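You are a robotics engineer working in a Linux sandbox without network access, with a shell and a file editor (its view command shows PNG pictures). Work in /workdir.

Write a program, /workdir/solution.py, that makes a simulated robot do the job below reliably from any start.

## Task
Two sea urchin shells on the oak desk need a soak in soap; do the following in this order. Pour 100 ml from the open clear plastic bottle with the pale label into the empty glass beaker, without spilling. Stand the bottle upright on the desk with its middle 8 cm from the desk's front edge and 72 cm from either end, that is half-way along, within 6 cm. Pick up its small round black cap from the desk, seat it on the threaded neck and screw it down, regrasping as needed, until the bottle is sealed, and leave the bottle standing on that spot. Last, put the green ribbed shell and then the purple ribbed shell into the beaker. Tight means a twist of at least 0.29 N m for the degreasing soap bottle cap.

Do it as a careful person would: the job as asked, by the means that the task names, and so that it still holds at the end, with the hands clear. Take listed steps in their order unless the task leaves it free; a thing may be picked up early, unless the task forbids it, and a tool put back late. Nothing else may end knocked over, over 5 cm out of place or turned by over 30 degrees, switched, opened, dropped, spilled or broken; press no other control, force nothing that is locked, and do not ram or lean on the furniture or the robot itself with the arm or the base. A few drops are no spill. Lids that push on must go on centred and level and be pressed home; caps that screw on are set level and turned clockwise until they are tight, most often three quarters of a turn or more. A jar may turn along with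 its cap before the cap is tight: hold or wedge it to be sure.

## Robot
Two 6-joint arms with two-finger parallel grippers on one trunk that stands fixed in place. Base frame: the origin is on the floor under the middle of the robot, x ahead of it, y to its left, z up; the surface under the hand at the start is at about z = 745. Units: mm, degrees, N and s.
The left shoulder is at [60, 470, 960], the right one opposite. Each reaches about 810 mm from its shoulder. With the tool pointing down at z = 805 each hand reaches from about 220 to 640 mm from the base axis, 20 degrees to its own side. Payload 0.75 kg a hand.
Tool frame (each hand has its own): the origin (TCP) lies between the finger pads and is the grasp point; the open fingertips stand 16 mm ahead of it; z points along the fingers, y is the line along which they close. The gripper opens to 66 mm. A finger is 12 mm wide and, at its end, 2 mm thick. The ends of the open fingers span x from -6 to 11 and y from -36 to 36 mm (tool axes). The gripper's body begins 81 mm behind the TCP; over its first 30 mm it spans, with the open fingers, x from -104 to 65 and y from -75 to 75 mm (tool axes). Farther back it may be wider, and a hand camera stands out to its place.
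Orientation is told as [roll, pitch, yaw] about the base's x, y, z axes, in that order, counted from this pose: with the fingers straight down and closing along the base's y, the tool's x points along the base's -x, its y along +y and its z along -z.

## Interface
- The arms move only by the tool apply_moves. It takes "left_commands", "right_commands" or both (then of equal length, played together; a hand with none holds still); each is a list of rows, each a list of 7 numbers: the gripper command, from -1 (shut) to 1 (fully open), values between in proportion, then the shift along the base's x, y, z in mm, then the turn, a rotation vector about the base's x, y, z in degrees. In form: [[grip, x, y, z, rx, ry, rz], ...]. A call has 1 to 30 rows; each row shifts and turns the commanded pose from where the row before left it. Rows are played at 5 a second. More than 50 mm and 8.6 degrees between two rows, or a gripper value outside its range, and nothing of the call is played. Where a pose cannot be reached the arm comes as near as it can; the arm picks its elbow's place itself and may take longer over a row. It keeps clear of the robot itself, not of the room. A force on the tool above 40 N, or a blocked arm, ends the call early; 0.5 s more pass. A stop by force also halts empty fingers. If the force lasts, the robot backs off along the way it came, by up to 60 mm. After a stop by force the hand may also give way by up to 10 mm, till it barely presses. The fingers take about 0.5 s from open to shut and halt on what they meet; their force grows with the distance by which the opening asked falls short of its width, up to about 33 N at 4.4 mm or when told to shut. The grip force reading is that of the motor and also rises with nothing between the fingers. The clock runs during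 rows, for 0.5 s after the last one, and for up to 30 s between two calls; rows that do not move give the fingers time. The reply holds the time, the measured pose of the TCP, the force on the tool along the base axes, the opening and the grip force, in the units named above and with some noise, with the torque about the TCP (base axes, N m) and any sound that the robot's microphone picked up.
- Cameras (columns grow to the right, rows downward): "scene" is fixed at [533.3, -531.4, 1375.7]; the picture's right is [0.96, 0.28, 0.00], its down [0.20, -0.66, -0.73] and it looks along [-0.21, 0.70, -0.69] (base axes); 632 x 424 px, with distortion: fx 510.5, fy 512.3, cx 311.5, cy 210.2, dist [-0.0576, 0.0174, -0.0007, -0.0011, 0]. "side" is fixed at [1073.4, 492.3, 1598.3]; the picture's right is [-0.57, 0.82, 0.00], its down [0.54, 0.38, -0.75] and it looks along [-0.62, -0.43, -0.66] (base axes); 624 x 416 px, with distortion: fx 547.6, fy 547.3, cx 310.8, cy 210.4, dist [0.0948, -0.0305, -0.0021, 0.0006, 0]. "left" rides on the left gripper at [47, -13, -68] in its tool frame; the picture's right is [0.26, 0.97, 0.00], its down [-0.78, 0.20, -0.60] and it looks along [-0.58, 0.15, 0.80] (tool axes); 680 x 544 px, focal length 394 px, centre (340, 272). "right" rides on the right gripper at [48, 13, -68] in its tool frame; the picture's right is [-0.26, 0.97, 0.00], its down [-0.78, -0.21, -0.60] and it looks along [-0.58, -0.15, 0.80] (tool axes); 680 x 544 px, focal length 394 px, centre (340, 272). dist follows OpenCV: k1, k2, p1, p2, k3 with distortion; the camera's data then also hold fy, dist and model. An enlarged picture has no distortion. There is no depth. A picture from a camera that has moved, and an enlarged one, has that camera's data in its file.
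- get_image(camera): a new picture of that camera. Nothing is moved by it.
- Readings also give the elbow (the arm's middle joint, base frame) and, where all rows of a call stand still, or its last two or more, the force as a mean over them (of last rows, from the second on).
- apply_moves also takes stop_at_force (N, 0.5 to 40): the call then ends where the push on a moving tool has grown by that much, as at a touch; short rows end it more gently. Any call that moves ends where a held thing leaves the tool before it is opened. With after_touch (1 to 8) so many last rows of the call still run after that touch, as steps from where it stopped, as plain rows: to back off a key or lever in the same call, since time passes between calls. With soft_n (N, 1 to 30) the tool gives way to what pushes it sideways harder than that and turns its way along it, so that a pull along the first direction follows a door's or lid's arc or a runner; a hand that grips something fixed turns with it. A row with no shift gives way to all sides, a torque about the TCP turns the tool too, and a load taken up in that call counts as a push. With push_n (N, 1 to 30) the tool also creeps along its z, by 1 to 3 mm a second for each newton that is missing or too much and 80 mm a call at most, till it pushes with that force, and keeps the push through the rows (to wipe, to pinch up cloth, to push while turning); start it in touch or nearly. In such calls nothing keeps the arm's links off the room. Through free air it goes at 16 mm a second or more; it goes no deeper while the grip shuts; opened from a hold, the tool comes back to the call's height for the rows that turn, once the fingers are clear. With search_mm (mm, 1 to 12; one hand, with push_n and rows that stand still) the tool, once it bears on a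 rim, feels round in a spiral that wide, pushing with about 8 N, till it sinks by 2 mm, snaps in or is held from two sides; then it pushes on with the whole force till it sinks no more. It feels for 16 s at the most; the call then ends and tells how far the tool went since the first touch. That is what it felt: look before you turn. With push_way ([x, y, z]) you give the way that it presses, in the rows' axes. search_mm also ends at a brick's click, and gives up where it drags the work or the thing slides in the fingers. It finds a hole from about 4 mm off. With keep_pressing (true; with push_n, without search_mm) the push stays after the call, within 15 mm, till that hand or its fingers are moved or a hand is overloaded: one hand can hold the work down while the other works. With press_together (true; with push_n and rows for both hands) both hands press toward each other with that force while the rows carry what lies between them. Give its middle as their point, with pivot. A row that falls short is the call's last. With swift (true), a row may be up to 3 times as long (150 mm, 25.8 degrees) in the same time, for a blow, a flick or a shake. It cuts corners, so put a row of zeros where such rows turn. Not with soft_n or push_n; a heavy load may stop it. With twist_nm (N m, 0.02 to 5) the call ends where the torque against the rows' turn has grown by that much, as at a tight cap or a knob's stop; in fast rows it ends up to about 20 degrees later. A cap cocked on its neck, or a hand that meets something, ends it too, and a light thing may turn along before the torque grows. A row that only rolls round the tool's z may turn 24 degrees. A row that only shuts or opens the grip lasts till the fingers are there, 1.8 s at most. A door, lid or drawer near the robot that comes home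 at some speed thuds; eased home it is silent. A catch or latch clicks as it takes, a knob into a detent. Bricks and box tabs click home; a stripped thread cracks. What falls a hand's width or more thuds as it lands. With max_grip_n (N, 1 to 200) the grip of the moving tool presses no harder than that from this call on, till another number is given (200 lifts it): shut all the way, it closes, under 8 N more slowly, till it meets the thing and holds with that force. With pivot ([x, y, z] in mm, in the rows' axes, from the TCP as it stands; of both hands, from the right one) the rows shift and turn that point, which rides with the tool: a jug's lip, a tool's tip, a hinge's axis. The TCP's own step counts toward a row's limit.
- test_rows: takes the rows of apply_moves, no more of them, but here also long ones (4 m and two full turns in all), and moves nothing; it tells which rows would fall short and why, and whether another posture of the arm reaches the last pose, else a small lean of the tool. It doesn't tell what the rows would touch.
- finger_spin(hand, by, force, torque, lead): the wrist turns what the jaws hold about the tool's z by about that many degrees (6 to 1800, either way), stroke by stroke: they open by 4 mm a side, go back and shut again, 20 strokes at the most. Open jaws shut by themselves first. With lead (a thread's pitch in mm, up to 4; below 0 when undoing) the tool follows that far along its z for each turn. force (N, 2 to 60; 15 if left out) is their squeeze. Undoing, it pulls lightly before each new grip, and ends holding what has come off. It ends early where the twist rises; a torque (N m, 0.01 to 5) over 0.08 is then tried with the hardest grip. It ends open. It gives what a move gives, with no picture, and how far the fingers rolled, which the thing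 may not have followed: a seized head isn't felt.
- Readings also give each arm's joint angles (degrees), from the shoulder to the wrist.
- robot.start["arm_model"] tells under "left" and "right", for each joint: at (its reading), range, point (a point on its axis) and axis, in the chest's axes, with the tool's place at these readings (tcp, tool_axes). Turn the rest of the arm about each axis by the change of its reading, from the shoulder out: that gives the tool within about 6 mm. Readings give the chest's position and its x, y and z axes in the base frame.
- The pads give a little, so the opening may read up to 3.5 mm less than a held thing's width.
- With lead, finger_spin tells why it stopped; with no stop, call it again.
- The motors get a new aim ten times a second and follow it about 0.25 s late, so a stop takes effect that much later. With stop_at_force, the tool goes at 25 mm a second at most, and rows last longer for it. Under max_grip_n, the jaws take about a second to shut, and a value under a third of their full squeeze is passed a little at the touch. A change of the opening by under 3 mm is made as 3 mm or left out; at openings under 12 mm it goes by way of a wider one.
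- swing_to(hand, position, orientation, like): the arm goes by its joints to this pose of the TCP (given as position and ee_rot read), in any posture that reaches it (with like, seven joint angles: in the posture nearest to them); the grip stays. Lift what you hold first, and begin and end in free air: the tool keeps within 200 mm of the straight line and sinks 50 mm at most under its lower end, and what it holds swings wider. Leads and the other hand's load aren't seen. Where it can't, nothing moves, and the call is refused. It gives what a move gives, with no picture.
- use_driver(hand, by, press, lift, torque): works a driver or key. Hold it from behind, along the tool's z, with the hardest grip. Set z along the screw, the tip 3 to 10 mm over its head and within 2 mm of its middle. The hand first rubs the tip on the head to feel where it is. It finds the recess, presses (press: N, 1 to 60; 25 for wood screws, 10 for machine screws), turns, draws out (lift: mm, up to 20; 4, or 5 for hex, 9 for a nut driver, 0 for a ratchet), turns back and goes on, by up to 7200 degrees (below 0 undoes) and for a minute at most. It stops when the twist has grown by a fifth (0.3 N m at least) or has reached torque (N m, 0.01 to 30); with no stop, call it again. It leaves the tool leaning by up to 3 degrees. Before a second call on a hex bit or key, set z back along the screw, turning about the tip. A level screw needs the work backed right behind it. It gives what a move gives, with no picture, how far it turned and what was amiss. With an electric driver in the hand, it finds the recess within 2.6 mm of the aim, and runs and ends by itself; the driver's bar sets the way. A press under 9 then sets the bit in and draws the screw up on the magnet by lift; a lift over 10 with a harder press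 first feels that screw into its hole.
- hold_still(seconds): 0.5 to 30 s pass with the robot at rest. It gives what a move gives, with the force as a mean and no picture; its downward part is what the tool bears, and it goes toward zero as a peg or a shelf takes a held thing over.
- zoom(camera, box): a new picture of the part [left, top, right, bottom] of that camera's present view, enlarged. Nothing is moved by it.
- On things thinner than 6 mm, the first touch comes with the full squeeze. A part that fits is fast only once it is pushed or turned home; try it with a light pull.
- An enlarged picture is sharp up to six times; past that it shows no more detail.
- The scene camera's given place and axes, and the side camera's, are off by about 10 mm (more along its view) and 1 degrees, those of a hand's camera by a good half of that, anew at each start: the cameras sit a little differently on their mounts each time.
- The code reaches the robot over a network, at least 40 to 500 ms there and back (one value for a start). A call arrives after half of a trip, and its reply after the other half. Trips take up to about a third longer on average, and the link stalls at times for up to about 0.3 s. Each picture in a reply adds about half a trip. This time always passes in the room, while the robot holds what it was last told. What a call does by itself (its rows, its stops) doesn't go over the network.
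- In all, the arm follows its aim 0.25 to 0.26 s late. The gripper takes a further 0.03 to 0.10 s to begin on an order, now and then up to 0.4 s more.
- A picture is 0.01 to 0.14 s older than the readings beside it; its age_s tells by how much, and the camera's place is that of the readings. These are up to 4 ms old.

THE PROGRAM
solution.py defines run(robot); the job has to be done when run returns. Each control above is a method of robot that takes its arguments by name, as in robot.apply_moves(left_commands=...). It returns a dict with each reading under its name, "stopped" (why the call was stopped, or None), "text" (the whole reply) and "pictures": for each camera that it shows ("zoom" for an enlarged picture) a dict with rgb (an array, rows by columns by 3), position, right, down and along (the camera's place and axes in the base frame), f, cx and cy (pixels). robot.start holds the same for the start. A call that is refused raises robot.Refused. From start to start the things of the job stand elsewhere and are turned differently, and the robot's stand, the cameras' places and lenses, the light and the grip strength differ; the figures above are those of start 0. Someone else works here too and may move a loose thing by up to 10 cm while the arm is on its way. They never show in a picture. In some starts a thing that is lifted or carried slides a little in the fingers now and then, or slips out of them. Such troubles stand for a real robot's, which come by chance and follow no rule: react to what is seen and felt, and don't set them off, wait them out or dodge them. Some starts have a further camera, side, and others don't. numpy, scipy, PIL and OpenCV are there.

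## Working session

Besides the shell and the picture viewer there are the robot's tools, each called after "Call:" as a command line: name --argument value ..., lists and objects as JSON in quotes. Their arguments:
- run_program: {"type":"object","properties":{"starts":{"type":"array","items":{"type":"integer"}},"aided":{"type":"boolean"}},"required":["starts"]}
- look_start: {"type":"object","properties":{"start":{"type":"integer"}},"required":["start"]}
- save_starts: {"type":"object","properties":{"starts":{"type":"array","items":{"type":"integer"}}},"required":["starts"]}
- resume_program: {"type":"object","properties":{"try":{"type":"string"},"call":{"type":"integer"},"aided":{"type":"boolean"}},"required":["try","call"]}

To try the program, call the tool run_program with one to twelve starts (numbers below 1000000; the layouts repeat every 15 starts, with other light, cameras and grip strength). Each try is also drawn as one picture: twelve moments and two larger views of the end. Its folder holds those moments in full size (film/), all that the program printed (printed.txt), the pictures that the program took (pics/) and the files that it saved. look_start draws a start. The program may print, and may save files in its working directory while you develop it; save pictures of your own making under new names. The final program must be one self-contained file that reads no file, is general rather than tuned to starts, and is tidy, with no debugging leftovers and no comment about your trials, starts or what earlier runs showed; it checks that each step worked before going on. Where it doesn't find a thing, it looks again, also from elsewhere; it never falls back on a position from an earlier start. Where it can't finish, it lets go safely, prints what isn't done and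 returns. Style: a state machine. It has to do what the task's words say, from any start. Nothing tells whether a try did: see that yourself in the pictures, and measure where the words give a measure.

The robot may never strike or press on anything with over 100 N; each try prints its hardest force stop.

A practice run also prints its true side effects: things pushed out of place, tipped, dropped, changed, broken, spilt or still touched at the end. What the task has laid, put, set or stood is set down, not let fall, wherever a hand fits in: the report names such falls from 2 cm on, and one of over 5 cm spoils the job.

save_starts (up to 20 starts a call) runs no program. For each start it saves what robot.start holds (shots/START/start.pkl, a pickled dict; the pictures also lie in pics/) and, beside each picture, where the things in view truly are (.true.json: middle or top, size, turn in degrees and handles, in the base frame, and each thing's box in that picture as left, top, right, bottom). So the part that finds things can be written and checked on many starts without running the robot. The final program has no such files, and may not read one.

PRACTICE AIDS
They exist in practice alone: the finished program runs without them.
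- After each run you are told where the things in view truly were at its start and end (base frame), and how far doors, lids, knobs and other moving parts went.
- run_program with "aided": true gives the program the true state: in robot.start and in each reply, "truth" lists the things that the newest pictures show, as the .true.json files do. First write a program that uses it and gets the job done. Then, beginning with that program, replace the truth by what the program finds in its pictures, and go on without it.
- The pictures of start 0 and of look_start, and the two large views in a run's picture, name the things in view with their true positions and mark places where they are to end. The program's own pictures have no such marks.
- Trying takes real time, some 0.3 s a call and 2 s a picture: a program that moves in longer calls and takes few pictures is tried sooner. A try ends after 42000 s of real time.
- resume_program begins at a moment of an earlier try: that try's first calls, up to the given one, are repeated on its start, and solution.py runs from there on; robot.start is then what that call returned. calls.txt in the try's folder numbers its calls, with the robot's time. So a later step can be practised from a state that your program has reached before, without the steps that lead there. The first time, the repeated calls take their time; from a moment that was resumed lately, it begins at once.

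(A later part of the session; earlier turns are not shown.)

View /workdir/runs/040_start137/film.png

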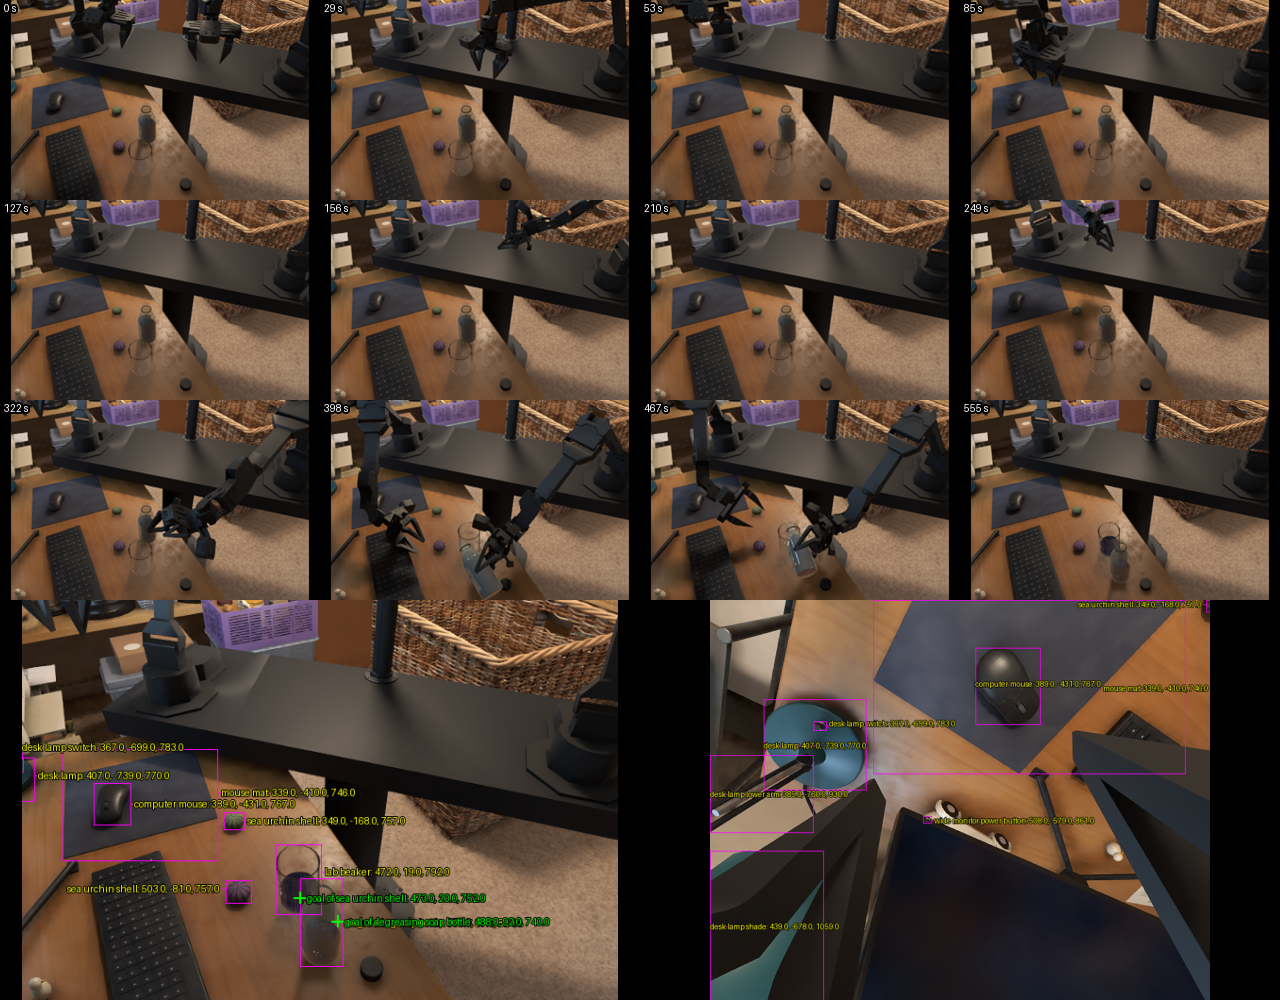

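```bash
cd /workdir && ls src && wc -l src/* && sed -n 2200,2489p solution.py
```

```text
p00_head.py
p10_geom.py
p20_arm.py
p30_calib.py
p40_rig.py
p50_sight.py
p60_world.py
p70_crew.py
p75_hold.py
p78_handle.py
p80_pour.py
p85_cap.py
p88_shell.py
p90_job.py
    25 src/p00_head.py
   163 src/p10_geom.py
   176 src/p20_arm.py
   135 src/p30_calib.py
   130 src/p40_rig.py
   269 src/p50_sight.py
   205 src/p60_world.py
   208 src/p70_crew.py
   139 src/p75_hold.py
   174 src/p78_handle.py
   304 src/p80_pour.py
   228 src/p85_cap.py
    83 src/p88_shell.py
   298 src/p90_job.py
  2537 total
                cost = relay.cost + best_grasp(world, other, name, foot).cost + second
                yield ShellWay(grasp.cost + cost + RELAY_COST, grasp, relay)


# ---------------------------------------------------------------------------
# The job
# ---------------------------------------------------------------------------

SHELLS = ("green shell", "purple shell")
POURING, STANDING = "pour the soap", "stand the bottle on its spot"
CAPPING, SOAKING = "screw the cap down", "put the {} into the beaker"
SPOT_PLAY = (22.0, 38.0)    # the bottle may be stood so far off the spot, to be in reach
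SPOT_LIMIT = 47.0           # found farther off than this, it is stood anew
# A pose out of reach or a blank picture may also show as an error of the numerics.
TROUBLES = (Setback, ValueError, IndexError, cv2.error)


class Job(Handler):
    """The state machine. Each state is a method that gives the name of the next one, or
    raises a Setback; then the hands recover and the state is tried again."""

    # Where a state needs a thing in the hand: the state that fetches it.
    FETCHED_BY = {"aim_bottle": "take_bottle", "pour": "take_bottle",
                  "stand_bottle": "take_bottle", "seat_cap": "take_cap",
                  "pass_shell": "take_shell", "drop_shell": "take_shell"}
    MOST_VISITS = 12        # to any one state

    def __init__(self, robot):
        super().__init__(robot)
        self.to_do = [POURING, STANDING, CAPPING, *map(SOAKING.format, SHELLS)]
        self.shells = list(SHELLS)
        self.holds_tried = np.zeros(2 * len(POURING_HOLDS))
        self.holder = None      # the arm that steadies the bottle
        self.pouring = self.cap_way = self.capping = self.relay = None

    def run(self, state="survey"):
        visits, trouble = collections.Counter(), None
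        while state != "done":
            visits[state] += 1
            if visits[state] > self.MOST_VISITS:
                self.give_up()
                break
            try:
                if trouble:
                    state = self.recover(state, trouble)
                state, trouble = getattr(self, state)(), None
            except TROUBLES as setback:
                print(f"Setback in {state}: {setback}")
                trouble = setback
        print("Not done: " + "; ".join(self.to_do) if self.to_do else "The job is done.")

    @property
    def carrier(self):
        return next((arm for arm in self.arms if arm.hold), None)

    def tick_off(self, step):
        self.to_do = [other for other in self.to_do if other != step]

    @property
    def busy(self):
        return [arm for arm in self.arms if arm.hold or arm is self.holder]

    def recover(self, state, trouble):
        """Clears the empty hands away, lays down what has slid, finds what is missing, and
        gives the state to go on in."""
        missing = trouble.name if isinstance(trouble, Missing) else None
        if self.carrier and self.carrier.hold.name == missing:
            self.withdraw(self.carrier)
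        self.end_pouring(rise=70.0 * (missing == "beaker"))
        for arm in self.arms:
            if arm not in self.busy:
                self.withdraw(arm)
        if self.carrier and (isinstance(trouble, BadHold) or not self.carrier.hold.trusted
                             or state in self.FETCHED_BY.values()):
            self.put_back(self.carrier)
        if missing in SHELLS and state != "take_shell":
            return "check_shell"
        if missing and not self.search(missing, self.busy):
            raise BadHold(f"the {missing} was not found")       # the laden hand may hide it
        if self.carrier:
            return {"pour": "aim_bottle", "screw_cap": "seat_cap"}.get(state, state)
        if state == "screw_cap" and "cap" in self.world.places:
            return "take_cap"
        return self.FETCHED_BY.get(state, state)

    def end_pouring(self, rise=0.0):
        """Turns the bottle upright again, so much higher than it was, if it is tilted."""
        pouring = self.pouring
        if pouring and pouring.tilt:
            if self.carrier:
                pouring.swing(0.0, rise)
                self.carrier.hold.stripes = None        # the soap stands lower now
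            pouring.tilt = 0.0

    def give_up(self):
        """Sets down what is held and clears the hands."""
        with contextlib.suppress(*TROUBLES):
            self.end_pouring()
            if self.carrier:
                self.put_back(self.carrier)
        for arm in sorted(self.arms, key=lambda arm: arm is self.holder):
            with contextlib.suppress(*TROUBLES):
                self.withdraw(arm)

    def survey(self):
        """Calibrates the arms, and finds the things and the desk."""
        self.calibrate()
        self.find_things()
        self.find_desk()
        for name in SHAPES:
            if name not in self.world.places and not self.search(name):
                raise Setback(f"the {name} was not found")
        self.recalibrate()
        self.find_things()
        self.calibration = None
        return "take_bottle"

    def feet(self):
        """Places for the bottle, on or near the asked spot, each with the cost of the work
        that is left to do round it."""
        spot = np.r_[self.world.desk.spot[:2], self.world.top]
        for foot in np.vstack([spot, *(spot + circle(radius, 8) for radius in SPOT_PLAY)]):
            world = self.world.imagined("bottle", foot)
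            cost = (level_distance(foot, spot) / 14.0) ** 2
            if CAPPING in self.to_do:
                cost += least_cost(cap_ways(world, foot))
            for name in self.shells:
                cost += min(least_cost(best_grasp(world, arm, name, world.places[name])
                                       for arm in self.arms), 200.0)
            yield foot, cost

    def standing(self, arm, hold, feet):
        """The best way to stand the bottle, held like this, on one of feet."""
        return min((grasp_at(self.world, arm, hold, foot, cost) for foot, cost in feet),
                   key=lambda way: way.cost)

    def take_bottle(self):
        world, ways, feet = self.world, [], list(self.feet())
        foot, to_pour = world.places["bottle"], POURING in self.to_do
        for k, (arm, hold) in enumerate(itertools.product(self.arms, POURING_HOLDS)):
            cost = 25.0 * self.holds_tried[k] + self.standing(arm, hold, feet).cost
            if to_pour:
                cost += least_cost(pour_ways(world, arm, hold, foot))
            ways.append(grasp_at(world, arm, hold, foot, cost))
        way = cheapest(ways, "take the bottle")
        if to_pour:
            self.locate("beaker", way.arm)
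        self.pick_up(way)
        self.holds_tried += [other is way for other in ways]
        return "aim_bottle" if to_pour else "stand_bottle"

    def aim_bottle(self):
        arm = self.carrier
        for way in pour_ways(self.world, arm, arm.hold, arm.pose[0]):
            self.pouring = Pouring(self, arm, way, self.pouring)
            if self.pouring.watchable():
                self.pouring.aim()
                return "pour"
        raise BadHold("there is no way to pour")

    def pour(self):
        pouring = self.pouring
        pouring.fill()
        self.tick_off(POURING)
        print(f"Poured {pouring.content:.0f} ml.")
        self.end_pouring()
        self.park(pouring.watcher)
        return "stand_bottle"

    def stand_bottle(self):
        arm = self.carrier
        self.check_hold(arm)
        way = cheapest([self.standing(arm, arm.hold, self.feet())], "stand the bottle", BadHold)
        self.set_down(arm, way.foot, way.azimuth)
        self.park(arm)
        return "steady_bottle" if CAPPING in self.to_do else "inspect"

    def steady_bottle(self):
        """One hand takes hold of the standing bottle, after the other has measured its place."""
        places = self.world.places
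        ways = [way for way in cap_ways(self.world, places["bottle"]) if np.isfinite(way.cost)]
        if not ways or level_distance(places["bottle"], self.world.desk.spot) > SPOT_LIMIT:
            return "take_bottle"
        self.cap_way = way = cheapest(ways, "cap the bottle")
        holder = way.steadying.arm
        self.locate("bottle", self.other(holder))
        seen = places["bottle"]
        self.park(self.other(holder))
        self.grasp(way.steadying)
        if level_distance(places["bottle"], seen) < 7.0:
            places["bottle"] = np.r_[seen[:2], places["bottle"][2]]
        self.holder = holder
        self.tick_off(STANDING)
        return "take_cap"

    def take_cap(self):
        capper = self.other(self.holder)
        way = grasp_at(self.world, capper, self.cap_way.hold, self.world.places["cap"],
                       crowd=self.world.crowd(capper))
        if not np.isfinite(way.cost):
            return "free_bottle"
        self.pick_up(way)
        return "seat_cap"

    def seat_cap(self):
        capping = Capping(self, self.carrier, self.cap_way.stroke)
        capping.seat()
        self.capping = capping
        return "screw_cap"

    def screw_cap(self):
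        self.capping.screw()
        self.tick_off(CAPPING)
        self.shapes["bottle"] = CAPPED_BOTTLE
        return "free_bottle"

    def free_bottle(self):
        for arm in (self.other(self.holder), self.holder):
            self.withdraw(arm)
        self.holder = None
        return "steady_bottle" if CAPPING in self.to_do else "take_shell"

    def take_shell(self):
        if self.shells[0] not in self.world.places:
            return "check_shell"
        way = cheapest(shell_ways(self.world, self.shells[0]), f"take the {self.shells[0]}")
        arm, self.relay = way.grasp.arm, way.relay
        self.park(self.other(arm))
        if self.relay is None:
            self.locate("beaker", arm)
        self.pick_up(way.grasp)
        return "drop_shell" if self.relay is None else "pass_shell"

    def pass_shell(self):
        """Lays the shell down within the other hand's reach."""
        self.set_down(self.carrier, self.relay.foot, self.relay.azimuth)
        return "take_shell"

    def drop_shell(self):
        """Lowers the shell into the beaker as far as the fingers fit, and lets it go."""
        arm, places = self.carrier, self.world.places
        hold, opening = arm.hold, arm.width + RELEASE_PLAY
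        drop = cheapest(drops(self.world, arm, hold), "reach the beaker", BadHold)
        place = places["beaker"] + release_place(hold, drop.axes, opening)
        self.go(arm, arm.kin.inverse(place + HOVER * UP, drop.axes, drop.bend), within=2.0)
        self.check_hold(arm)
        view = self.look(arm)
        hold.foot = hold.foot + self.shift_in_hand(arm, view)
        places["beaker"] = self.confirm("beaker", [view])
        place = places["beaker"] + release_place(hold, drop.axes, opening)
        self.ease(arm, place + 18.0 * UP, drop.axes)
        self.confirm("beaker", [self.look(arm)])
        self.ease(arm, place, drop.axes)
        self.check_hold(arm)
        arm.hold = None
        self.set_grip(arm, opening)
        self.glide(arm, place + HOVER * UP, speed=8.0)
        self.set_grip(arm, FULL_OPENING)
        return "check_shell"

    def check_shell(self):
        """Looks for the shell in the beaker and, if it is not there, on the desk."""
        name, beaker = self.shells[0], self.world.places["beaker"]
        for arm in sorted(self.arms, key=lambda arm: level_distance(arm.pose[0], beaker)):
            view = self.look_at(arm, beaker + 70.0 * UP, *CLOSE_SIGHTS, ("beaker",))
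            if view and shows_afloat(view, name, beaker):
                self.world.places.pop(name, None)
                self.tick_off(SOAKING.format(self.shells.pop(0)))
                return "take_shell" if self.shells else "inspect"
            self.park(arm)
        if not self.search(name):
            raise Setback(f"the {name} was not found")
        return "take_shell"

    def inspect(self):
        """Checks that the capped bottle is still on its spot, and clears the hands."""
        places = self.world.places
        arms = sorted(self.arms, key=lambda arm: level_distance(arm.pose[0], places["bottle"]))
        self.park(arms[1])
        self.locate("bottle", arms[0])
        self.park(arms[0])
        if level_distance(places["bottle"], self.world.desk.spot) > SPOT_LIMIT:
            self.to_do = [STANDING]
            return "take_bottle"
        self.tick_off(STANDING)
        return "done"


def run(robot):
    Job(robot).run()
```

```bash
cd /workdir && cat src/p75_hold.py src/p78_handle.py
```

```text
# ---------------------------------------------------------------------------
# Ways to hold things
# ---------------------------------------------------------------------------

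# Balls (height, radius) along the axis of each thing that is carried.
CARRIED = {"bottle": [(20, 32), (50, 32), (80, 32), (104, 30), (128, 21), (148, 18)],
           "cap": [(8, 18)], "green shell": [(12, 20)], "purple shell": [(12, 21)]}
# The squeeze for each thing, and the least and the most that the opening then reads.
GRIPS = {"bottle": (200.0, 46.0, 61.5), "cap": (14.0, 27.0, 37.0),
         "green shell": (6.0, 33.0, 45.0), "purple shell": (6.0, 35.0, 47.0)}
FULL_OPENING = 66.0
APPROACH = 65.0             # the last, straight part of the way to a thing
LIFT = 32.0                 # things are carried this far over the desk where they can be
SLIDE = 30.0                # allowed for when a thing has slid in the fingers


@dataclass
class Hold:
    """How a thing sits in the fingers."""
    name: str
    upright: np.ndarray     # the tool's axes when it stands upright, at azimuth 0
    foot: np.ndarray        # the middle of its foot, tool axes
    bend: float             # the posture of the wrist
    taken_from: np.ndarray | None = None
    stripes: np.ndarray | None = None       # how the bottle's wall looked at the last check
    trusted: bool = True                    # no longer, once the thing is being put back

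    @classmethod
    def planned(cls, name, dip, height, gripped_at, bend):
        """The thing's axis, at this height, passes through gripped_at (tool axes)."""
        upright = tool_axes(0.0, dip)
        return cls(name, upright, np.array(gripped_at) - height * (UP @ upright), bend)

    @property
    def axis(self):
        return UP @ self.upright

    @property
    def load(self):
        return np.array([np.r_[self.foot + z * self.axis, r] for z, r in CARRIED[self.name]])

    def pose(self, foot, azimuth):
        """The tool's pose that stands the thing's foot there."""
        axes = axis_turn(2, azimuth) @ self.upright
        return foot - axes @ self.foot, axes

    def point(self, pose, height=0.0):
        """Where the thing's axis is at this height, for this pose of the tool."""
        return pose[0] + pose[1] @ (self.foot + height * self.axis)

    def azimuth(self, axes):
        return bearing((axes @ self.upright.T)[..., 0])


def fingertip_holds(name):
    """Holds of a low thing from above, each with a cost that grows with the hand's slant."""
    return [(Hold.planned(name, dip, SHAPES[name].height, (2.0, 0.0, 11.0), bend),
             (90.0 - dip) / 6.0)
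            for dip in (90.0, 82.0, 74.0, 66.0, 58.0, 52.0) for bend in (1.0, -1.0)]


def azimuths_for(arm, place, spread=60.0):
    """Directions in which the hand may point at this place, and how awkward each is."""
    offsets = np.arange(-spread, spread + 1.0, 5.0)
    return bearing(place - arm.kin.shoulder) + offsets, (offsets / 25.0) ** 2


def way_cost(world, arm, joints, least=6.0, **options):
    """How poor each way (a row of postures) is; infinite if it is blocked or jerky."""
    room = world.room(arm, joints, low=True, **options).min(axis=-1)
    smooth = np.abs(np.diff(joints, axis=-2)).max(axis=(-1, -2)) < 40.0
    stretch = ((62.0 - joints[..., 2].min(axis=-1)).clip(0.0) / 7.0) ** 2
    bend = np.abs(joints[..., 4] - arm.zero[4]).min(axis=-1)
    cost = ((30.0 - room).clip(0.0) / 6.0) ** 2 + stretch + (17.0 - bend).clip(0.0) / 2.0
    return np.where(smooth & (room > least) & (bend > LEAST_BEND), cost, np.inf)


def approaches(world, arm, hold, foot, **options):
    """Azimuths from which the open hand can reach the thing along its z, and their costs."""
    azimuths, cost = azimuths_for(arm, foot, 60.0 if hold.name == "bottle" else 100.0)
    place, axes = hold.pose(foot, azimuths[:, None])
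    joints = arm.kin.inverse(place - np.linspace(0.0, APPROACH, 4)[:, None] * axes[..., 2], axes,
                             hold.bend)
    cost += way_cost(world, arm, joints, opening=FULL_OPENING, load=NO_LOAD, ignore=(hold.name,),
                     **options)
    return azimuths, cost if world.fits(hold.name, foot) else cost + np.inf


@dataclass
class Grasp:
    cost: float
    arm: Arm
    hold: Hold
    foot: np.ndarray
    azimuth: float


def grasp_at(world, arm, hold, foot, extra=0.0, **options):
    """The best way for this arm to have this hold on a thing that stands at foot."""
    azimuths, costs = approaches(world, arm, hold, foot, **options)
    return Grasp(costs.min() + extra, arm, hold, foot, azimuths[costs.argmin()])


def least_cost(ways):
    return min((way.cost for way in ways), default=np.inf)


def cheapest(ways, what, failure=Setback):
    best = min(ways, key=lambda way: way.cost, default=None)
    if best is None or not np.isfinite(best.cost):
        raise failure(f"there is no way to {what}")
    return best


def carrying_path(world, arm, place, axes):
    """Postures that take the held thing, upright and as low as it can go, to this pose of
    the tool: up, across or round what is in the way, and down. None if there is no way."""
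    (start, start_axes), hold = arm.pose, arm.hold
    crowd = world.crowd(arm)
    halfway = from_rotvec(to_rotvec(axes @ start_axes.T) / 2.0) @ start_axes
    aside = np.cross(UP, unit((place - start) * [1, 1, 0]))
    lowest = max(start[2], place[2], world.top + LIFT - (axes @ hold.foot)[2])
    best, best_cost = None, np.inf
    for rise, detour in zip(*grid((0, 20, 45, 75, 110, 150), (0, 50, -50, 100, -100, 160, -160))):
        if 0.1 * rise + 0.01 * abs(detour) < best_cost:
            via = (start + place) / 2.0 + detour * aside
            level = [(np.r_[point[:2], lowest + rise], turn)
                     for point, turn in ((start, start_axes), (via, halfway), (place, axes))]
            path = arm.kin.straight([(start, start_axes), *level, (place, axes)], hold.bend)
            room = world.room(arm, path, low=True, crowd=crowd)
            wanted = min(room[0], room[-1], 22.0) - 2.0
            cost = 0.1 * rise + 0.01 * abs(detour) + max(wanted - room.min(), 0.0)
            if (room.min() > max(min(wanted, 8.0), -50.0) and cost < best_cost
                    and np.abs(np.diff(path, axis=0)).max() < 20.0
                    and np.abs(path[:, 4] - arm.zero[4]).min() > LEAST_BEND - 1.0):
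                best, best_cost = path, cost
    return best


# ---------------------------------------------------------------------------
# Picking up and setting down
# ---------------------------------------------------------------------------

def wall_stripes(view, pose, hold):
    """The level edges (the soap's surface, the label and its print) that the hand's own view
    shows on the held bottle's near wall, in rows half a millimetre apart."""
    spokes = circle(29.5, 120, hold.axis)
    spokes = np.roll(spokes, 15 - np.argmax(spokes @ view.arm.camera), axis=0)[:30]
    points = hold.foot + np.arange(30.0, 98.0, 0.5)[:, None, None] * hold.axis + spokes
    wall = sampled(tones(view), view.project(pose[0] + points @ pose[1].T))
    edges = np.nan_to_num(np.tanh((wall[3:] - wall[:-3]) / (0.4, 0.08, 0.08)))
    edges = ndimage.gaussian_filter(edges, (1.5, 6.0, 0.0))
    edges -= ndimage.gaussian_filter1d(edges, 10.0, axis=0)
    edges *= np.abs(edges)
    return edges / (np.linalg.norm(edges) + 1e-9)


def have_shifted(before, after):
    """Whether two sets of stripes match clearly better when shifted by over 7 mm."""
    shifts = np.arange(-14, 80)
    match = np.array([np.sum(np.roll(before, -shift, axis=0) * after) for shift in shifts])
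    log("stripes", shifts[match.argmax()] / 2, "%.2f %.2f" % (match[shifts <= 14].max(), match[shifts > 14].max()))
    return match[shifts > 14].max() > 2.0 * match[shifts <= 14].max() + 0.04


class Handler(Crew):
    """A crew that also picks things up and sets them down."""

    def confirm(self, name, views, free=LEVEL, foot=None):
        """Checks that the views show the thing about where it is noted; gives its place."""
        shape = self.shapes[name]
        noted = (self.world.places[name] if foot is None else foot) + shape.height * UP
        centre, fit, seen = refine(shape, views, noted, free=free)
        log("confirm", name, len(views), centre - noted, "%.2f %.1f" % (fit, seen))
        if fit < shape.least_fit or seen < 0.45:
            raise Missing(name)
        return centre - shape.height * UP

    def grasp(self, way):
        """Measures the thing's place, reaches for it and shuts the fingers on it."""
        arm, hold, places = way.arm, way.hold, self.world.places
        self.set_grip(arm, FULL_OPENING)
        afar = self.locate(hold.name, arm)
        place, axes = hold.pose(places[hold.name], way.azimuth)
        self.go(arm, arm.kin.inverse(place - APPROACH * axes[:, 2], axes, hold.bend), within=2.0)
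        near = self.look(arm)
        self.confirm(hold.name, [near], near.axes.T[:2])
        if unit(near.origin - place) @ unit(afar.origin - place) < 0.9:
            places[hold.name] = self.confirm(hold.name, [afar, near], np.eye(3))
        else:
            places[hold.name] = self.confirm(hold.name, [near])
        place, axes = hold.pose(places[hold.name], way.azimuth)
        self.ease(arm, place - (45.0 if hold.name == "bottle" else 22.0) * axes[:, 2], axes)
        self.confirm(hold.name, [self.look(arm)], near.axes.T[:2])
        self.ease(arm, place - 6.0 * axes[:, 2], axes)      # settling must not meet the desk
        self.glide(arm, place, axes, speed=3.0)
        self.squeeze(arm, hold.name)

    def pick_up(self, way):
        self.grasp(way)
        arm, foot = way.arm, self.world.places.pop(way.hold.name)
        place, axes = arm.pose
        centred = (foot - place) @ axes * [1.0, 0.0, 1.0]
        log("in hand less planned", centred - way.hold.foot)
        arm.hold = replace(way.hold, foot=centred, taken_from=foot)
        self.check_hold(arm)
        self.glide(arm, place + LIFT * UP, rest=3)
        arm.learn()
        self.check_hold(arm)

    def ease(self, arm, place, axes, within=1.0):
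        """Glides slowly to a pose in free air and settles there."""
        self.glide(arm, place, axes, speed=8.0)
        self.settle(arm, arm.solve(place, axes), within)

    def squeeze(self, arm, name, force=None):
        usual, least, most = GRIPS[name]
        self.set_grip(arm, 0.0, force or usual)
        log("squeeze", name, arm.width, self.reply[arm.name + "_gripper_force"])
        if arm.width > most and name != "bottle":       # the fingertips may drag on the desk
            self.set_grip(arm, FULL_OPENING)
            self.glide(arm, arm.pose[0] + 2.5 * UP, speed=3.0)
            self.set_grip(arm, 0.0, force or usual)
            log("squeeze again", name, arm.width)
        if not least < arm.width < most:
            raise Missing(name, "is not between the fingers")

    def check_hold(self, arm):
        """Checks that the thing is still in the fingers, and sits there as it did."""
        hold = arm.hold
        if arm.width < 10.0:
            raise Missing(hold.name, "has slipped out of the fingers")
        if not hold.trusted:
            return
        slid = arm.width < GRIPS[hold.name][1]
        if hold.name == "bottle" and not slid:
            before, hold.stripes = hold.stripes, wall_stripes(self.look(arm), arm.pose, hold)
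            slid = before is not None and have_shifted(before, hold.stripes)
        if slid:
            raise BadHold(f"the {hold.name} has slid in the fingers")

    def shift_in_hand(self, arm, view):
        """How far the hand's own camera shows a small thing to be from its place in the
        fingers, tool axes. It is 0 if the picture does not tell."""
        hold, shape, (_, axes) = arm.hold, SHAPES[arm.hold.name], arm.pose
        expected = hold.point(arm.pose, shape.height)
        centre, fit, seen = refine(shape, [view], expected, axes @ hold.axis, axes.T[:2])
        log("in hand", hold.name, (centre - expected) @ axes, "%.2f %.1f" % (fit, seen))
        return (centre - expected) @ axes * (fit > shape.sure_fit and seen > 0.3)

    def carry(self, arm, place, axes, lookout=None):
        """Takes the held thing to this pose of the tool, low over the desk if it can. The
        bottle goes in short legs, so that it is not dragged far if it slides down. Before
        each leg, lookout is called with the rest of the way."""
        goal = arm.kin.inverse(place, axes, arm.hold.bend)
        path = carrying_path(self.world, arm, place, axes)
        if path is None:
            path = self.world.route(arm, goal)
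        if path is None:
            raise BadHold(f"there is no free way for the {arm.hold.name}")
        legs = np.array_split(path, len(path) // 13 + 1 if arm.hold.name == "bottle" else 1)
        for k, leg in enumerate(legs):
            if lookout:
                lookout(np.vstack([arm.joints, *legs[k:]]))
            self.follow(arm, leg, speed=20.0, rest=3)
            self.check_hold(arm)
        self.settle(arm, goal, 1.5)

    def set_down(self, arm, foot, azimuth):
        """Lowers the held thing until the desk bears it, and lets go of it."""
        place, axes = arm.hold.pose(foot, azimuth)
        self.carry(arm, place + 26.0 * UP, axes)
        for height in np.arange(18.0, -2.0 * SLIDE - 15.0, -4.0):
            self.glide(arm, place + height * UP, axes, speed=4.0, rest=1)
            if (arm.pose[0] - place)[2] > height + 4.0:
                break
        log("touched at", height, arm.pose[0] - place, arm.force)
        self.let_go(arm)

    def put_back(self, arm):
        """Sets the held thing, which may hang lower than it did, down on a near free place."""
        hold, here = arm.hold, arm.hold.point(arm.pose)
        feet = np.vstack([hold.taken_from, self.world.free_spots(hold.name)])
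        ways = [grasp_at(self.world, arm, hold, foot, 0.2 * level_distance(foot, here),
                         crowd=self.world.crowd(arm)) for foot in feet]
        way = cheapest(ways, f"lay the {hold.name} down")
        if hold.trusted:
            slide = SLIDE if arm.width > GRIPS[hold.name][1] else 2.0 * SLIDE
            arm.hold = replace(hold, foot=hold.foot - slide * hold.axis, trusted=False)
        self.set_down(arm, way.foot, way.azimuth)

    def let_go(self, arm):
        """Opens the fingers and draws the hand back, noting the place of what it held."""
        if arm.hold:
            self.world.places[arm.hold.name] = np.r_[arm.hold.point(arm.pose)[:2], self.world.top]
            arm.hold = None
        self.set_grip(arm, FULL_OPENING)
        place, axes = arm.pose
        self.glide(arm, place - APPROACH * axes[:, 2])

    def withdraw(self, arm):
        """Takes a hand that holds nothing back and up, out of the way of all things."""
        if joint_distance(arm.joints, arm.home) > 5.0:
            with contextlib.suppress(Setback):
                if arm.hold or arm.pose[0][2] < self.world.top + 200.0:
                    self.let_go(arm)
                    raised = arm.joints - [0.0, 15.0, 0.0, 0.0, 0.0, 0.0]
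                    if self.world.room(arm, raised[None], crowd=self.world.crowd(arm)) > 10.0:
                        self.follow(arm, [raised])
            self.set_grip(arm, FULL_OPENING)
            self.park(arm)
```

```bash
cd /workdir && cat src/p60_world.py && sed -n 1,90p src/p85_cap.py && cat dev/mc.py
```

```text
# ---------------------------------------------------------------------------
# Keeping clear
# ---------------------------------------------------------------------------

# Balls (x, y, z, radius) that cover one open finger and the rest of the hand, tool axes.
FINGER_BALLS = np.array([(3, 35, 12, 5), (1, 38, 0, 9), (7, 42, -17, 10), (-7, 42, -17, 10),
                         (10, 46, -35, 11), (-13, 46, -35, 11), (14, 49, -54, 13),
                         (-17, 49, -54, 13), (8, 49, -70, 14), (-9, 49, -70, 14)], float)
HAND_BALLS = np.array([(-2, y, -93, 26) for y in (-54, -27, 0, 27, 54)]
                      + [(-5, 0, -125, 35), (-7, 0, -160, 35), (0, 0, -200, 42),
                         (-85, 0, -113, 31), (-50, 0, -120, 20)], float)
LINK_BALLS = 6              # along the forearm, and along the upper arm
# Upright cylinders (radius, height) that cover each thing.
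SOLIDS = {"bottle": [(30, 115), (24, 132), (17, 162)], "beaker": [(39, 95)], "cap": [(17, 16)],
          "green shell": [(21, 24)], "purple shell": [(22, 25)]}
PLATE = np.array([(-230, -595, 785), (190, 595, 835)], float)   # the arms stand on it
COLUMN = 98.0               # the robot keeps each hand so far from its shoulder's axis
# How high office things are, by depth behind the front edge: papers, then keyboards.
CLUTTER = (250.0, 290.0), (4.0, 18.0)
WORK_DEPTH = 490.0          # tall ones stand farther back than this
LEAST_ELBOW = 37.0
UNREACHABLE = -1000.0


@dataclass
class Desk:
    spot: np.ndarray        # where the bottle is to stand
    inward: np.ndarray

    def depth(self, points):
        """How far these points lie behind the front edge."""
        return (points - self.spot) @ self.inward + SPOT_DEPTH

    def point(self, along, depth):
        """The points so far to the left of the desk's middle and behind its front edge."""
        return (self.spot + np.multiply.outer(along, np.cross(UP, self.inward))
                + np.multiply.outer(depth - SPOT_DEPTH, self.inward))


class World:
    """Where things stand, and which poses and paths keep clear of them."""

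    def __init__(self, arms):
        self.arms = arms
        self.top = DESK_HEIGHT
        self.desk = None
        self.places = {}    # the middle of the foot of each thing that stands on the desk
        self.random = np.random.default_rng(0)

    def leeway(self, name, feet):
        """The gap between the thing, if it stood at each of feet, and the nearest other."""
        gaps = [level_distance(feet, foot) - SOLIDS[name][0][0] - SOLIDS[other][0][0]
                for other, foot in self.places.items() if other != name]
        return np.min([np.full(feet.shape[:-1], np.inf), *gaps], axis=0)

    def plausible(self, name, place):
        """Whether the thing can be there: on the desk, and not inside another thing."""
        return ((self.desk is None or 0.0 < self.desk.depth(place) < WORK_DEPTH - 100.0)
                and self.leeway(name, place) > -15.0)

    def fits(self, name, foot):
        """Whether the thing stands at foot already, or has room to be stood there."""
        return np.array_equal(self.places.get(name), foot) or self.leeway(name, foot) > 12.0

    def free_spots(self, name):
        """Bare places near the desk's front for a thing; those nearest to both arms first."""
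        feet = self.desk.point(*grid(np.arange(-340.0, 121.0, 30.0), np.arange(70.0, 201.0, 30.0)))
        feet[:, 2] = self.top
        leeway = self.leeway(name, feet)
        reach = np.max([level_distance(feet, arm.kin.shoulder) for arm in self.arms], axis=0)
        order = np.argsort(reach + 2.0 * (80.0 - leeway).clip(0.0))
        return feet[order[leeway[order] > 30.0]]

    def imagined(self, name, foot):
        """The world as it would be with the thing standing at foot."""
        world = copy.copy(self)
        world.places = {**self.places, name: foot}
        return world

    @staticmethod
    def balls(arm, joints, opening=None, load=None):
        """Centres and radii of balls over the arm, and how many of them, at the head of
        the list, belong to its fingers and their load."""
        finger = FINGER_BALLS + [0, (arm.width if opening is None else opening) / 2 - 33, 0, 0]
        load = arm.load if load is None else load
        camera = np.r_[arm.camera + [4.0, 0.0, -9.0], 18.0]
        local = np.vstack([finger, finger * [1, -1, 1, 1], load, HAND_BALLS, camera])
        place, axes, elbow, wrist = (part[..., None, :] for part in arm.kin.chain(joints))
        share = np.linspace(0.0, 0.85, LINK_BALLS)[:, None]
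        centres = np.concatenate([place + local[:, :3] @ flipped(axes[..., 0, :]),
                                  elbow + share * (wrist - elbow),
                                  elbow + 0.6 * share * (arm.kin.shoulder - elbow)], axis=-2)
        radii = np.r_[local[:, 3], np.repeat([38.0, 45.0], LINK_BALLS)]
        return centres, radii, 2 * len(finger) + len(load)

    def gaps(self, centres, radii, ignore=(), crowd=None):
        """How far each ball is from the nearest thing, or ball of the crowd."""
        gap = np.linalg.norm(centres - centres.clip(*PLATE), axis=-1)
        for name, foot in self.places.items():
            if name not in ignore:
                apart = level_distance(centres, foot)
                for radius, height in SOLIDS[name]:
                    out, up = apart - radius, centres[..., 2] - foot[2] - height
                    gap = np.minimum(gap, np.hypot(out.clip(0), up.clip(0)))
        if crowd is not None:
            points = np.nan_to_num(centres).reshape(-1, 3)
            sizes = np.broadcast_to(crowd[1], crowd[0].shape[:-1]).ravel()
            apart = [(cdist(batch, crowd[0].reshape(-1, 3)) - sizes).min(axis=1)
                     for batch in np.array_split(points, len(points) // 2000 + 1)]
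            gap = np.minimum(gap, np.concatenate(apart).reshape(gap.shape))
        return gap - radii

    def crowd(self, arm):
        """The balls of the other arm as it stands."""
        other = self.arms[1 - self.arms.index(arm)]
        return self.balls(other, other.joints)

    def room(self, arm, joints, opening=None, load=None, ignore=(), low=False, crowd=None):
        """The least clearance of the arm in each of these postures. With low, the fingers
        and their load may come down to the desk."""
        lowest, highest = arm.kin.limits.T + arm.zero
        fits = np.all((joints > lowest + 3.0) & (joints < highest - 3.0), axis=-1)
        fits &= (joints[..., 2] > LEAST_ELBOW) & (np.abs(joints[..., 0]) < 110.0)
        if load is None and arm.hold and arm.hold.name == "bottle":
            fits &= (arm.kin.forward(joints)[1] @ arm.hold.axis)[..., 2] > 0.8     # upright enough
        centres, radii, tips = self.balls(arm, joints[fits], opening, load)
        depth = self.desk.depth(centres) + radii if self.desk else CLUTTER[0][1]
        floor = centres[..., 2] - radii - self.top - np.interp(depth, *CLUTTER)
        if low:
            floor[..., :tips] = np.inf
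        gap = np.minimum(self.gaps(centres, radii, ignore, crowd),
                         np.minimum(2.0 * floor, WORK_DEPTH - depth))   # heights are known best
        hand_out = (level_distance(centres, arm.kin.shoulder) - radii)[..., :-2 * LINK_BALLS]
        room = np.full(fits.shape, UNREACHABLE)
        room[fits] = np.minimum(gap.min(axis=-1), hand_out.min(axis=-1) - COLUMN)
        return room

    def route(self, arm, goal):
        """Postures that lead the arm to goal through free air, or None."""
        crowd = self.crowd(arm)
        ends = np.array([arm.joints, goal])
        room = self.room(arm, ends, crowd=crowd)
        if room[1] < 0.0:
            return None
        places, axes = arm.kin.forward(ends[:, None])
        lifted = arm.kin.inverse(places + np.outer([30.0, 80.0, 150.0, 240.0], UP), axes,
                                 np.sign(ends[:, 4:5]))
        raised = ends[:, None] - np.outer([5.0, 12.0, 24.0], [0, 1, 0, 0, 0, 0])
        near = np.vstack([*raised, *lifted, arm.home])
        near = near[~np.isnan(near).any(axis=1)]
        for margin, count in ((25.0, 80), (25.0, 160), (14.0, 160), (7.0, 160)):
            margin = min(margin, room.min() - 3.0)
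            one, other = self.random.choice(near, (2, count))
            strewn = (one + self.random.random((count, 1)) * (other - one)
                      + self.random.normal(0.0, 1.0, (count, 6)) * [20, 15, 20, 15, 25, 15])
            nodes = np.vstack([near, strewn])
            nodes = np.vstack([ends, nodes[self.room(arm, nodes, crowd=crowd) > margin]])
            path = shortest_chain(
                nodes, lambda line: self.room(arm, line, crowd=crowd).min() > margin)
            if path is not None:
                return path
        return None

    def vantages(self, arm, target, distances, elevations, ignore=(), crowd=None, breadth=15.0):
        """Free postures from which the arm's camera has a clear sight of target, and the
        camera's place in each. Elevation is the angle by which the sight slopes down."""
        crowd = self.crowd(arm) if crowd is None else crowd
        azimuth, elevation, distance, spin, bend = grid(
            np.arange(-180, 180, 15), elevations, distances, np.arange(-150, 151, 30), (1, -1))
        sight = tool_axes(azimuth, elevation, spin)
        aside = np.cross(unit(BEST_SIGHT - arm.camera), UP)
        axes = sight @ from_rotvec(unit(aside) * np.degrees(np.arcsin(np.linalg.norm(aside))))
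        eyes = target - distance[:, None] * sight[..., 2]
        joints = arm.kin.inverse(eyes - axes @ arm.camera, axes, bend)
        keep = ((joints[:, 2] > LEAST_ELBOW + 8.0) & (np.abs(joints[:, 3]) < 100.0)
                & (np.abs(joints[:, 4]) > 12.0) & (eyes[:, 0] > PLATE[1, 0]))
        joints, eyes = joints[keep], eyes[keep]
        keep = self.room(arm, joints, crowd=crowd) > 30.0
        joints, eyes = joints[keep], eyes[keep]
        short = np.linspace(35.0, np.linalg.norm(target - eyes, axis=1), 14).T     # of the target
        line = target + short[..., None] * unit(eyes - target)[:, None]
        radii = breadth * (1.0 - short / short[:, -1:])
        keep = self.gaps(line, radii, ignore, crowd).min(axis=-1) > 0.0
        return joints[keep], eyes[keep]


def shortest_chain(nodes, is_free):
    """The postures that lead from the first node to the second along free lines, or None."""
    lengths = joint_distance(nodes[:, None], nodes) + 5.0
    for _ in range(300):
        total, before = dijkstra(lengths, indices=1, return_predecessors=True)
        if np.isinf(total[0]):
            break
        chain = [0]
        while chain[-1] != 1:
            chain.append(before[chain[-1]])
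        for a, b in zip(chain, chain[1:]):
            if not is_free(np.linspace(nodes[a], nodes[b], int(lengths[a, b] / 1.5) + 2)[1:]):
                lengths[a, b] = lengths[b, a] = np.inf
                break
        else:
            return nodes[chain[1:]]
    return None


# ---------------------------------------------------------------------------
# Capping
# ---------------------------------------------------------------------------

COLLAR_DEPTH = BOTTLE_HEIGHT - SHAPES["bottle"].height
CAP_OUTLINE = Outline([(17.0, -7.8), (17.0, 7.0), (16.0, 8.0)])
NECK_OUTLINE = Outline([(17.0, -1.3), (17.0, 0.0)], [(14.0, 0.0), (14.0, 16.5)])
# Level holds of the standing bottle, which leave room over its neck.
STEADYING_HOLDS = [Hold.planned("bottle", dip, height, (0.0, 0.0, -2.0), -1.0)
                   for dip, height in ((9.0, 80.0), (16.0, 72.0))]


@dataclass
class CapWay:
    cost: float
    steadying: Grasp        # of the bottle, by the other hand
    hold: Hold              # of the cap
    stroke: np.ndarray      # the azimuths through which the hand turns the cap


def strokes(world, arm, hold, top, crowd):
    """The best stroke (cost, azimuths) by which this hold turns a cap on the bottle."""
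    azimuths = bearing(top - arm.kin.shoulder) + np.arange(100.0, -101.0, -10.0)
    feet = top + np.array([-14.0, 10.0, 35.0])[:, None] * UP
    joints = arm.kin.inverse(*hold.pose(feet, azimuths[:, None]), hold.bend)
    costs = way_cost(world, arm, joints, opening=50.0, load=NO_LOAD, crowd=crowd,
                     ignore=("bottle", "cap"))
    ways = [(costs[first:first + count].max() + 60.0 / (count - 1), azimuths[first:first + count])
            for count in (6, 8, 10, 13) for first in range(len(azimuths) - count + 1)]
    return min(ways, key=lambda way: way[0])


def cap_ways(world, foot):
    """Ways to steady the bottle that stands at foot with one hand and cap it with the other."""
    world, cap = world.imagined("bottle", foot), world.places["cap"]
    for holder, capper in itertools.permutations(world.arms):
        grasps = [(grasp_at(world, capper, hold, cap, extra).cost, extra, hold)
                  for hold, extra in fingertip_holds("cap")]
        grasps = sorted((g for g in grasps if np.isfinite(g[0])), key=lambda g: g[0])[:5]
        for steady in STEADYING_HOLDS:
            azimuths, costs = approaches(world, holder, steady, foot)
            for k in np.argsort(costs)[:np.isfinite(costs).sum()][:9:2]:
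                joints = holder.kin.inverse(*steady.pose(foot, azimuths[k]), steady.bend)
                crowd = world.balls(holder, joints, 56.0, NO_LOAD)
                for _, extra, hold in grasps:
                    cost, stroke = strokes(world, capper, hold, foot + BOTTLE_HEIGHT * UP, crowd)
                    if np.isfinite(cost):
                        cost = grasp_at(world, capper, hold, cap, cost + extra, crowd=crowd).cost
                        steadying = Grasp(costs[k], holder, steady, foot, azimuths[k])
                        yield CapWay(costs[k] + cost, steadying, hold, stroke)


def cap_in_hand(view, pose, hold):
    """Where the hand's own view shows the middle of the held cap, and by how much it has
    swivelled between the pads."""
    expected = hold.point(pose, SHAPES["cap"].height)
    fits = []
    for swivel, reach in itertools.product((0, -2, 2, -5, 5, -9, 9, -16, 16, -25, 25), (2.0, 10.0)):
        axis = pose[1] @ axis_turn(1, swivel) @ hold.axis
        middle, fit = CAP_OUTLINE.fit(view, expected, axis, reach)
        unlikely = 0.003 * abs(swivel) + 0.006 * np.linalg.norm(middle - expected)
        fits.append((fit - unlikely, middle, swivel))
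    return max(fits, key=lambda fit: fit[0])[1:]


class Capping:
    """Seats the held cap on the bottle, which the other hand steadies, and screws it down."""

    SEATED = -7.0           # a cap that is lower than this has slid over the neck
    AIM_SHORT = 0.5         # the arm yields outward as it bears down
    FIRM, TIGHT = 0.33, 0.55    # twists as read, which includes some of the wrist's friction
    LEAST_TURN, MOST_TURN = 95.0, 900.0

    def __init__(self, crew, arm, stroke):
        self.crew, self.arm, self.stroke = crew, arm, stroke
        self.hold, self.as_taken = arm.hold, replace(arm.hold)
        self.top = np.r_[crew.world.places["bottle"][:2], arm.hold.taken_from[2] + BOTTLE_HEIGHT]
        self.cap_height = None      # once it sits on the neck
        self.turned = self.turned_firmly = 0.0

    def pose(self, height, azimuth):
        """The tool's pose with the cap's lower edge this far over the bottle's top."""
        return self.hold.pose(self.top + height * UP, azimuth)

    def joints(self, height, azimuths):
        return self.arm.kin.inverse(*self.pose(height, np.array(azimuths)), self.hold.bend)

    @property
"""planner Monte Carlo with a kinematic fake robot"""
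from lib import *
import lib,time,traceback,io
FAULT=float(os.environ.get('FAULT',0))
class FakeRobot:
    class Refused(Exception): pass
    def __init__(s,start): s.start=start; s.count=0
class V:
    def __init__(s,arm):
        p,a=arm.pose; s.origin=p+a@arm.camera; s.axes=a; s.arm=arm; s.rgb=None
class Fake(Job):
    def __init__(s,seed,move=0.5,quiet=True):
        s.lay=seed%15; r=s.rng=np.random.default_rng(seed)
        super().__init__(FakeRobot(pickle.load(open(f'/workdir/shots/{s.lay}/start.pkl','rb'))))
        for a in s.arms:
            a.zero=r.normal(0,1,6)*ERROR_SPREAD[:6]*.9; a.mount=r.normal(0,1,6)*ERROR_SPREAD[6:]*.8
            a.motor=a.home-a.zero; a.order=a.motor.copy()
        sh=np.r_[r.normal(0,5,2),0.]; w=s.world; w.top=745+r.normal(0,2)
        s.true={n:np.r_[true_xy(s.lay,n),w.top]+sh for n in NAMES[1:]}
        w.places={n:p.copy() for n,p in s.true.items()}
        w.desk=Desk(np.r_[true_xy(s.lay,'goal'),w.top]+sh+np.r_[r.normal(0,4,2),0],heading(LAY[s.lay][0]+90.))
        s.mover=r.choice(NAMES[1:]) if r.random()<move else None; s.moved=None
        s.slide=r.choice(['bottle','cap']) if r.random()<.3*move else None
        s.reply={'t':0,'stopped':None,'left_gripper_force':0,'right_gripper_force':0}; s.events=[]; s.state=None; s.worst=(99,None); s.twist=0; s.swings=0; s.faults=0
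    def checkpoint(s,state): s.state=state; s.events.append(state)
    def keep(s,*a): pass
    def ring(s,*a): pass
    def tr(s,*a): return ''
    def pause(s,t): pass
    def call(s,*a,**k): pass
    def look(s,arm): return V(arm)
    def zoom(s,v,p): return v
    def send(s,arm,orders,rest=0,**o):
        orders=arm.playable(orders)
        if np.isnan(orders).any(): raise RuntimeError('nan order')
        if np.abs(np.r_[arm.order[4],orders[:,4]]).min()<5 and len(orders)>1 and np.ptp(orders,axis=0).max()>3: s.events.append('LIMP')
        lo,hi=arm.kin.limits.T
        if (orders<lo-1).any() or (orders>hi+1).any(): s.events.append('LIMIT%s'%np.flatnonzero(((orders<lo-1)|(orders>hi+1)).any(0)))
        if s.rng.random()<FAULT and s.faults<3:
            s.faults+=1; s.move(arm,orders[:s.rng.integers(1,len(orders)+1)]); s.events.append('F:'+s.state)
            if arm.hold and s.rng.random()<.4 and not (s.pouring and s.pouring.tilt):
                s.events.append('F:slip'); raise Missing(arm.hold.name,'has slipped out of the fingers')
            raise Setback('injected')
        s.move(arm,orders)
    def move(s,arm,orders):
        q=orders+arm.zero; w=s.world
        if os.environ.get('BK') and POURING in s.to_do:
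            if s.moved and s.moved[0]=='beaker':
                t=copy.copy(w); t.places={'beaker':s.true['beaker']}; c,r,_=w.balls(arm,q); d=level_distance(c,s.true['beaker'])-36; u=c[...,2]-w.top-95
                g=(np.hypot(d.clip(0),u.clip(0))-r).min()
                if g<s.worst[0]: s.worst=(round(float(g),1),'TRUE '+s.state+(' laden' if arm.hold else ''))
            s.due=getattr(s,'due',False) or (arm.hold is not None and s.rng.random()<.4)
        ign=[n for n in w.places if n=='bottle' and (s.holder is not None or 'bottle' in s.state) or n in s.state.replace('shell','green shell purple shell') or n=='beaker' and s.state in('drop_shell','check_shell')]
        c,r,tips=w.balls(arm,q); g=w.gaps(c,r,ign,w.crowd(arm) if s.state not in('seat_cap','screw_cap','free_bottle') or not arm.hold else None).min()
        if g<s.worst[0]: s.worst=(round(float(g),1),s.state)
        arm.order=orders[-1]; arm.motor=orders[-1].copy(); s.reply['t']+=.2*len(orders)+.6
        if getattr(s,'due',0) and not s.moved and POURING in s.to_do and not (s.pouring and s.pouring.width):
            for _ in range(100):
                p=s.true['beaker']+heading(s.rng.uniform(0,360))*s.rng.uniform(30,100); t=copy.copy(w); t.places={'beaker':p}
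                if 45<w.desk.depth(p)<285 and p[0]>260 and w.leeway('beaker',p)>15 and min(t.gaps(*w.balls(a,a.joints)[:2])[:-2*LINK_BALLS].min() for a in s.arms)>15:
                    s.moved=('beaker',(p-s.true['beaker']).round()[:2].tolist()); s.true['beaker']=p; break
        if s.state=='screw_cap' and arm.width<40: s.twist+=len(orders); a=arm.pose[1][:,2]; arm.moment=a*a[2]*(.6 if s.twist>56 else 0)
        if arm.hold and s.state in("take_bottle","take_cap","take_shell","drop_shell","stand_bottle","pass_shell",'aim_bottle','seat_cap','pour'):
            under=w.top-(arm.hold.point(arm.pose)[2])
            if under>0: arm.motor=arm.solve(arm.pose[0]+under*UP,arm.pose[1])-arm.zero
    def feel_down(s,arm): pass
    def anchor(s,arm): pass
    def swing(s,arm,order): s.swings+=1; s.move(arm,np.linspace(arm.order,order,5))
    def set_grip(s,arm,opening,force=0): arm.width=opening
    def squeeze(s,arm,name,force=None): arm.width={'bottle':54,'cap':32.5}.get(name,40.)
    def let_go(s,arm):
        if arm.hold: s.true[arm.hold.name]=np.r_[arm.hold.point(arm.pose)[:2],s.world.top]
        super().let_go(arm)
    def spot(s,name,views,z,area=None,free=None):
        if name not in s.world.places:
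            if s.slide=='bottle': s.slide=None; s.events.append('slide'); return None if len(views)>9 else s.carrier.hold.point(s.carrier.pose)+[15,0,0]
            return s.carrier.hold.point(s.carrier.pose)
        return s.true[name].copy()
    def confirm(s,name,views,free=None,foot=None):
        if name==s.mover:
            s.mover=None; w=s.world
            for _ in range(100):
                p=s.true[name]+heading(s.rng.uniform(0,360))*s.rng.uniform(30,100)
                if 45<w.desk.depth(p)<270 and p[0]>260 and all(level_distance(p,f)>SOLIDS[n][0][0]+SOLIDS[name][0][0]+25 for n,f in w.places.items() if n!=name):
                    s.moved=(name,(p-s.true[name]).round()[:2].tolist()); s.true[name]=p; raise Missing(name)
        return s.true[name].copy()
    def shift_in_hand(s,arm,view):
        if s.slide==arm.hold.name and s.rng.random()<.6: s.slide=None; s.events.append('slide'); return np.array([6.,0,0])
        return np.zeros(3)
class G:
    backdrop=100
    def __init__(s,*a): pass
    def read(s,v): return 100.
    RADIUS=32.85
def fill(s): s.swing(98.); s.content=100
lib.Gauge=G; Pouring.fill=fill; Pouring.picture=lambda s:None; lib.log=lambda *a:None
lib.refine=lambda sh,v,c,*a,**k:(c,1.,1.); lib.shows_afloat=lambda *a:True
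Arm.lead=lambda s,m,w:np.zeros(6); Fake.kept={'gend':None}
def _cih(view,pose,hold): return hold.point(pose,8.)+pose[1]@CUR[0].shift_in_hand(CUR[0].carrier,view)*1.5,0
lib.cap_in_hand=_cih; Outline.hide=lambda *a:None; Outline.fit=lambda s,v,c,a,r:(c,.8); CUR=[None]
Capping.wall_brightness=lambda s,v: 1.0*(s.height<0 and s.crew.rng.random()<float(os.environ.get('MISS',0)))
lib.wall_stripes=lambda *a:1; lib.have_shifted=lambda a,b: CUR[0].rng.random()<float(os.environ.get("SLID",0))
_ris=Pouring.rim_in_sight
def ris(s,crowd):
    r=_ris(s,crowd); s.crew.sights=getattr(s.crew,'sights','')+'01'[r]; return r
Pouring.rim_in_sight=ris
def one(seed,move):
    f=CUR[0]=Fake(seed,move); t=time.time(); out=io.StringIO()
    try:
        with contextlib.redirect_stdout(out): f.run('take_bottle')
    except Exception: out.write(traceback.format_exc()[-700:])
    lines=[l for l in out.getvalue().splitlines() if not l.startswith('Poured') and 'no longer' not in l and 'has slid' not in l and 'is done' not in l and 'Not done' not in l and 'been moved' not in l and 'injected' not in l and 'slipped' not in l]
    lines=[f'{n}x {l}' for l,n in collections.Counter(lines).items()]
    odd=[e for e in set(f.events) if e[0] in 'LF' or e in('slide','pass_shell')]
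    return f,'%d L%d %s t%.0f cpu%.0f sw%d worst %s %s %s %s'%(seed,seed%15,'ok' if not f.to_do else 'FAIL',f.reply['t'],time.time()-t,f.swings,f.worst,f.moved or '',(odd or '',getattr(f,'sights','')),' | '.join(lines))
if __name__=='__main__':
    from multiprocessing import Pool
    a,b,move=int(sys.argv[1]),int(sys.argv[2]),float(sys.argv[3]); every=len(sys.argv)>4
    def job(s): return one(s,move)[1]
    with Pool(2) as p:
        res=p.map(job,range(a,b),1)
    for r in res:
        if every or 'FAIL' in r or 'x ' in r or "'L" in r or 'worst (-' in r: print(r[:420])
    print(sum('FAIL' in r for r in res),'fail of',len(res))
```

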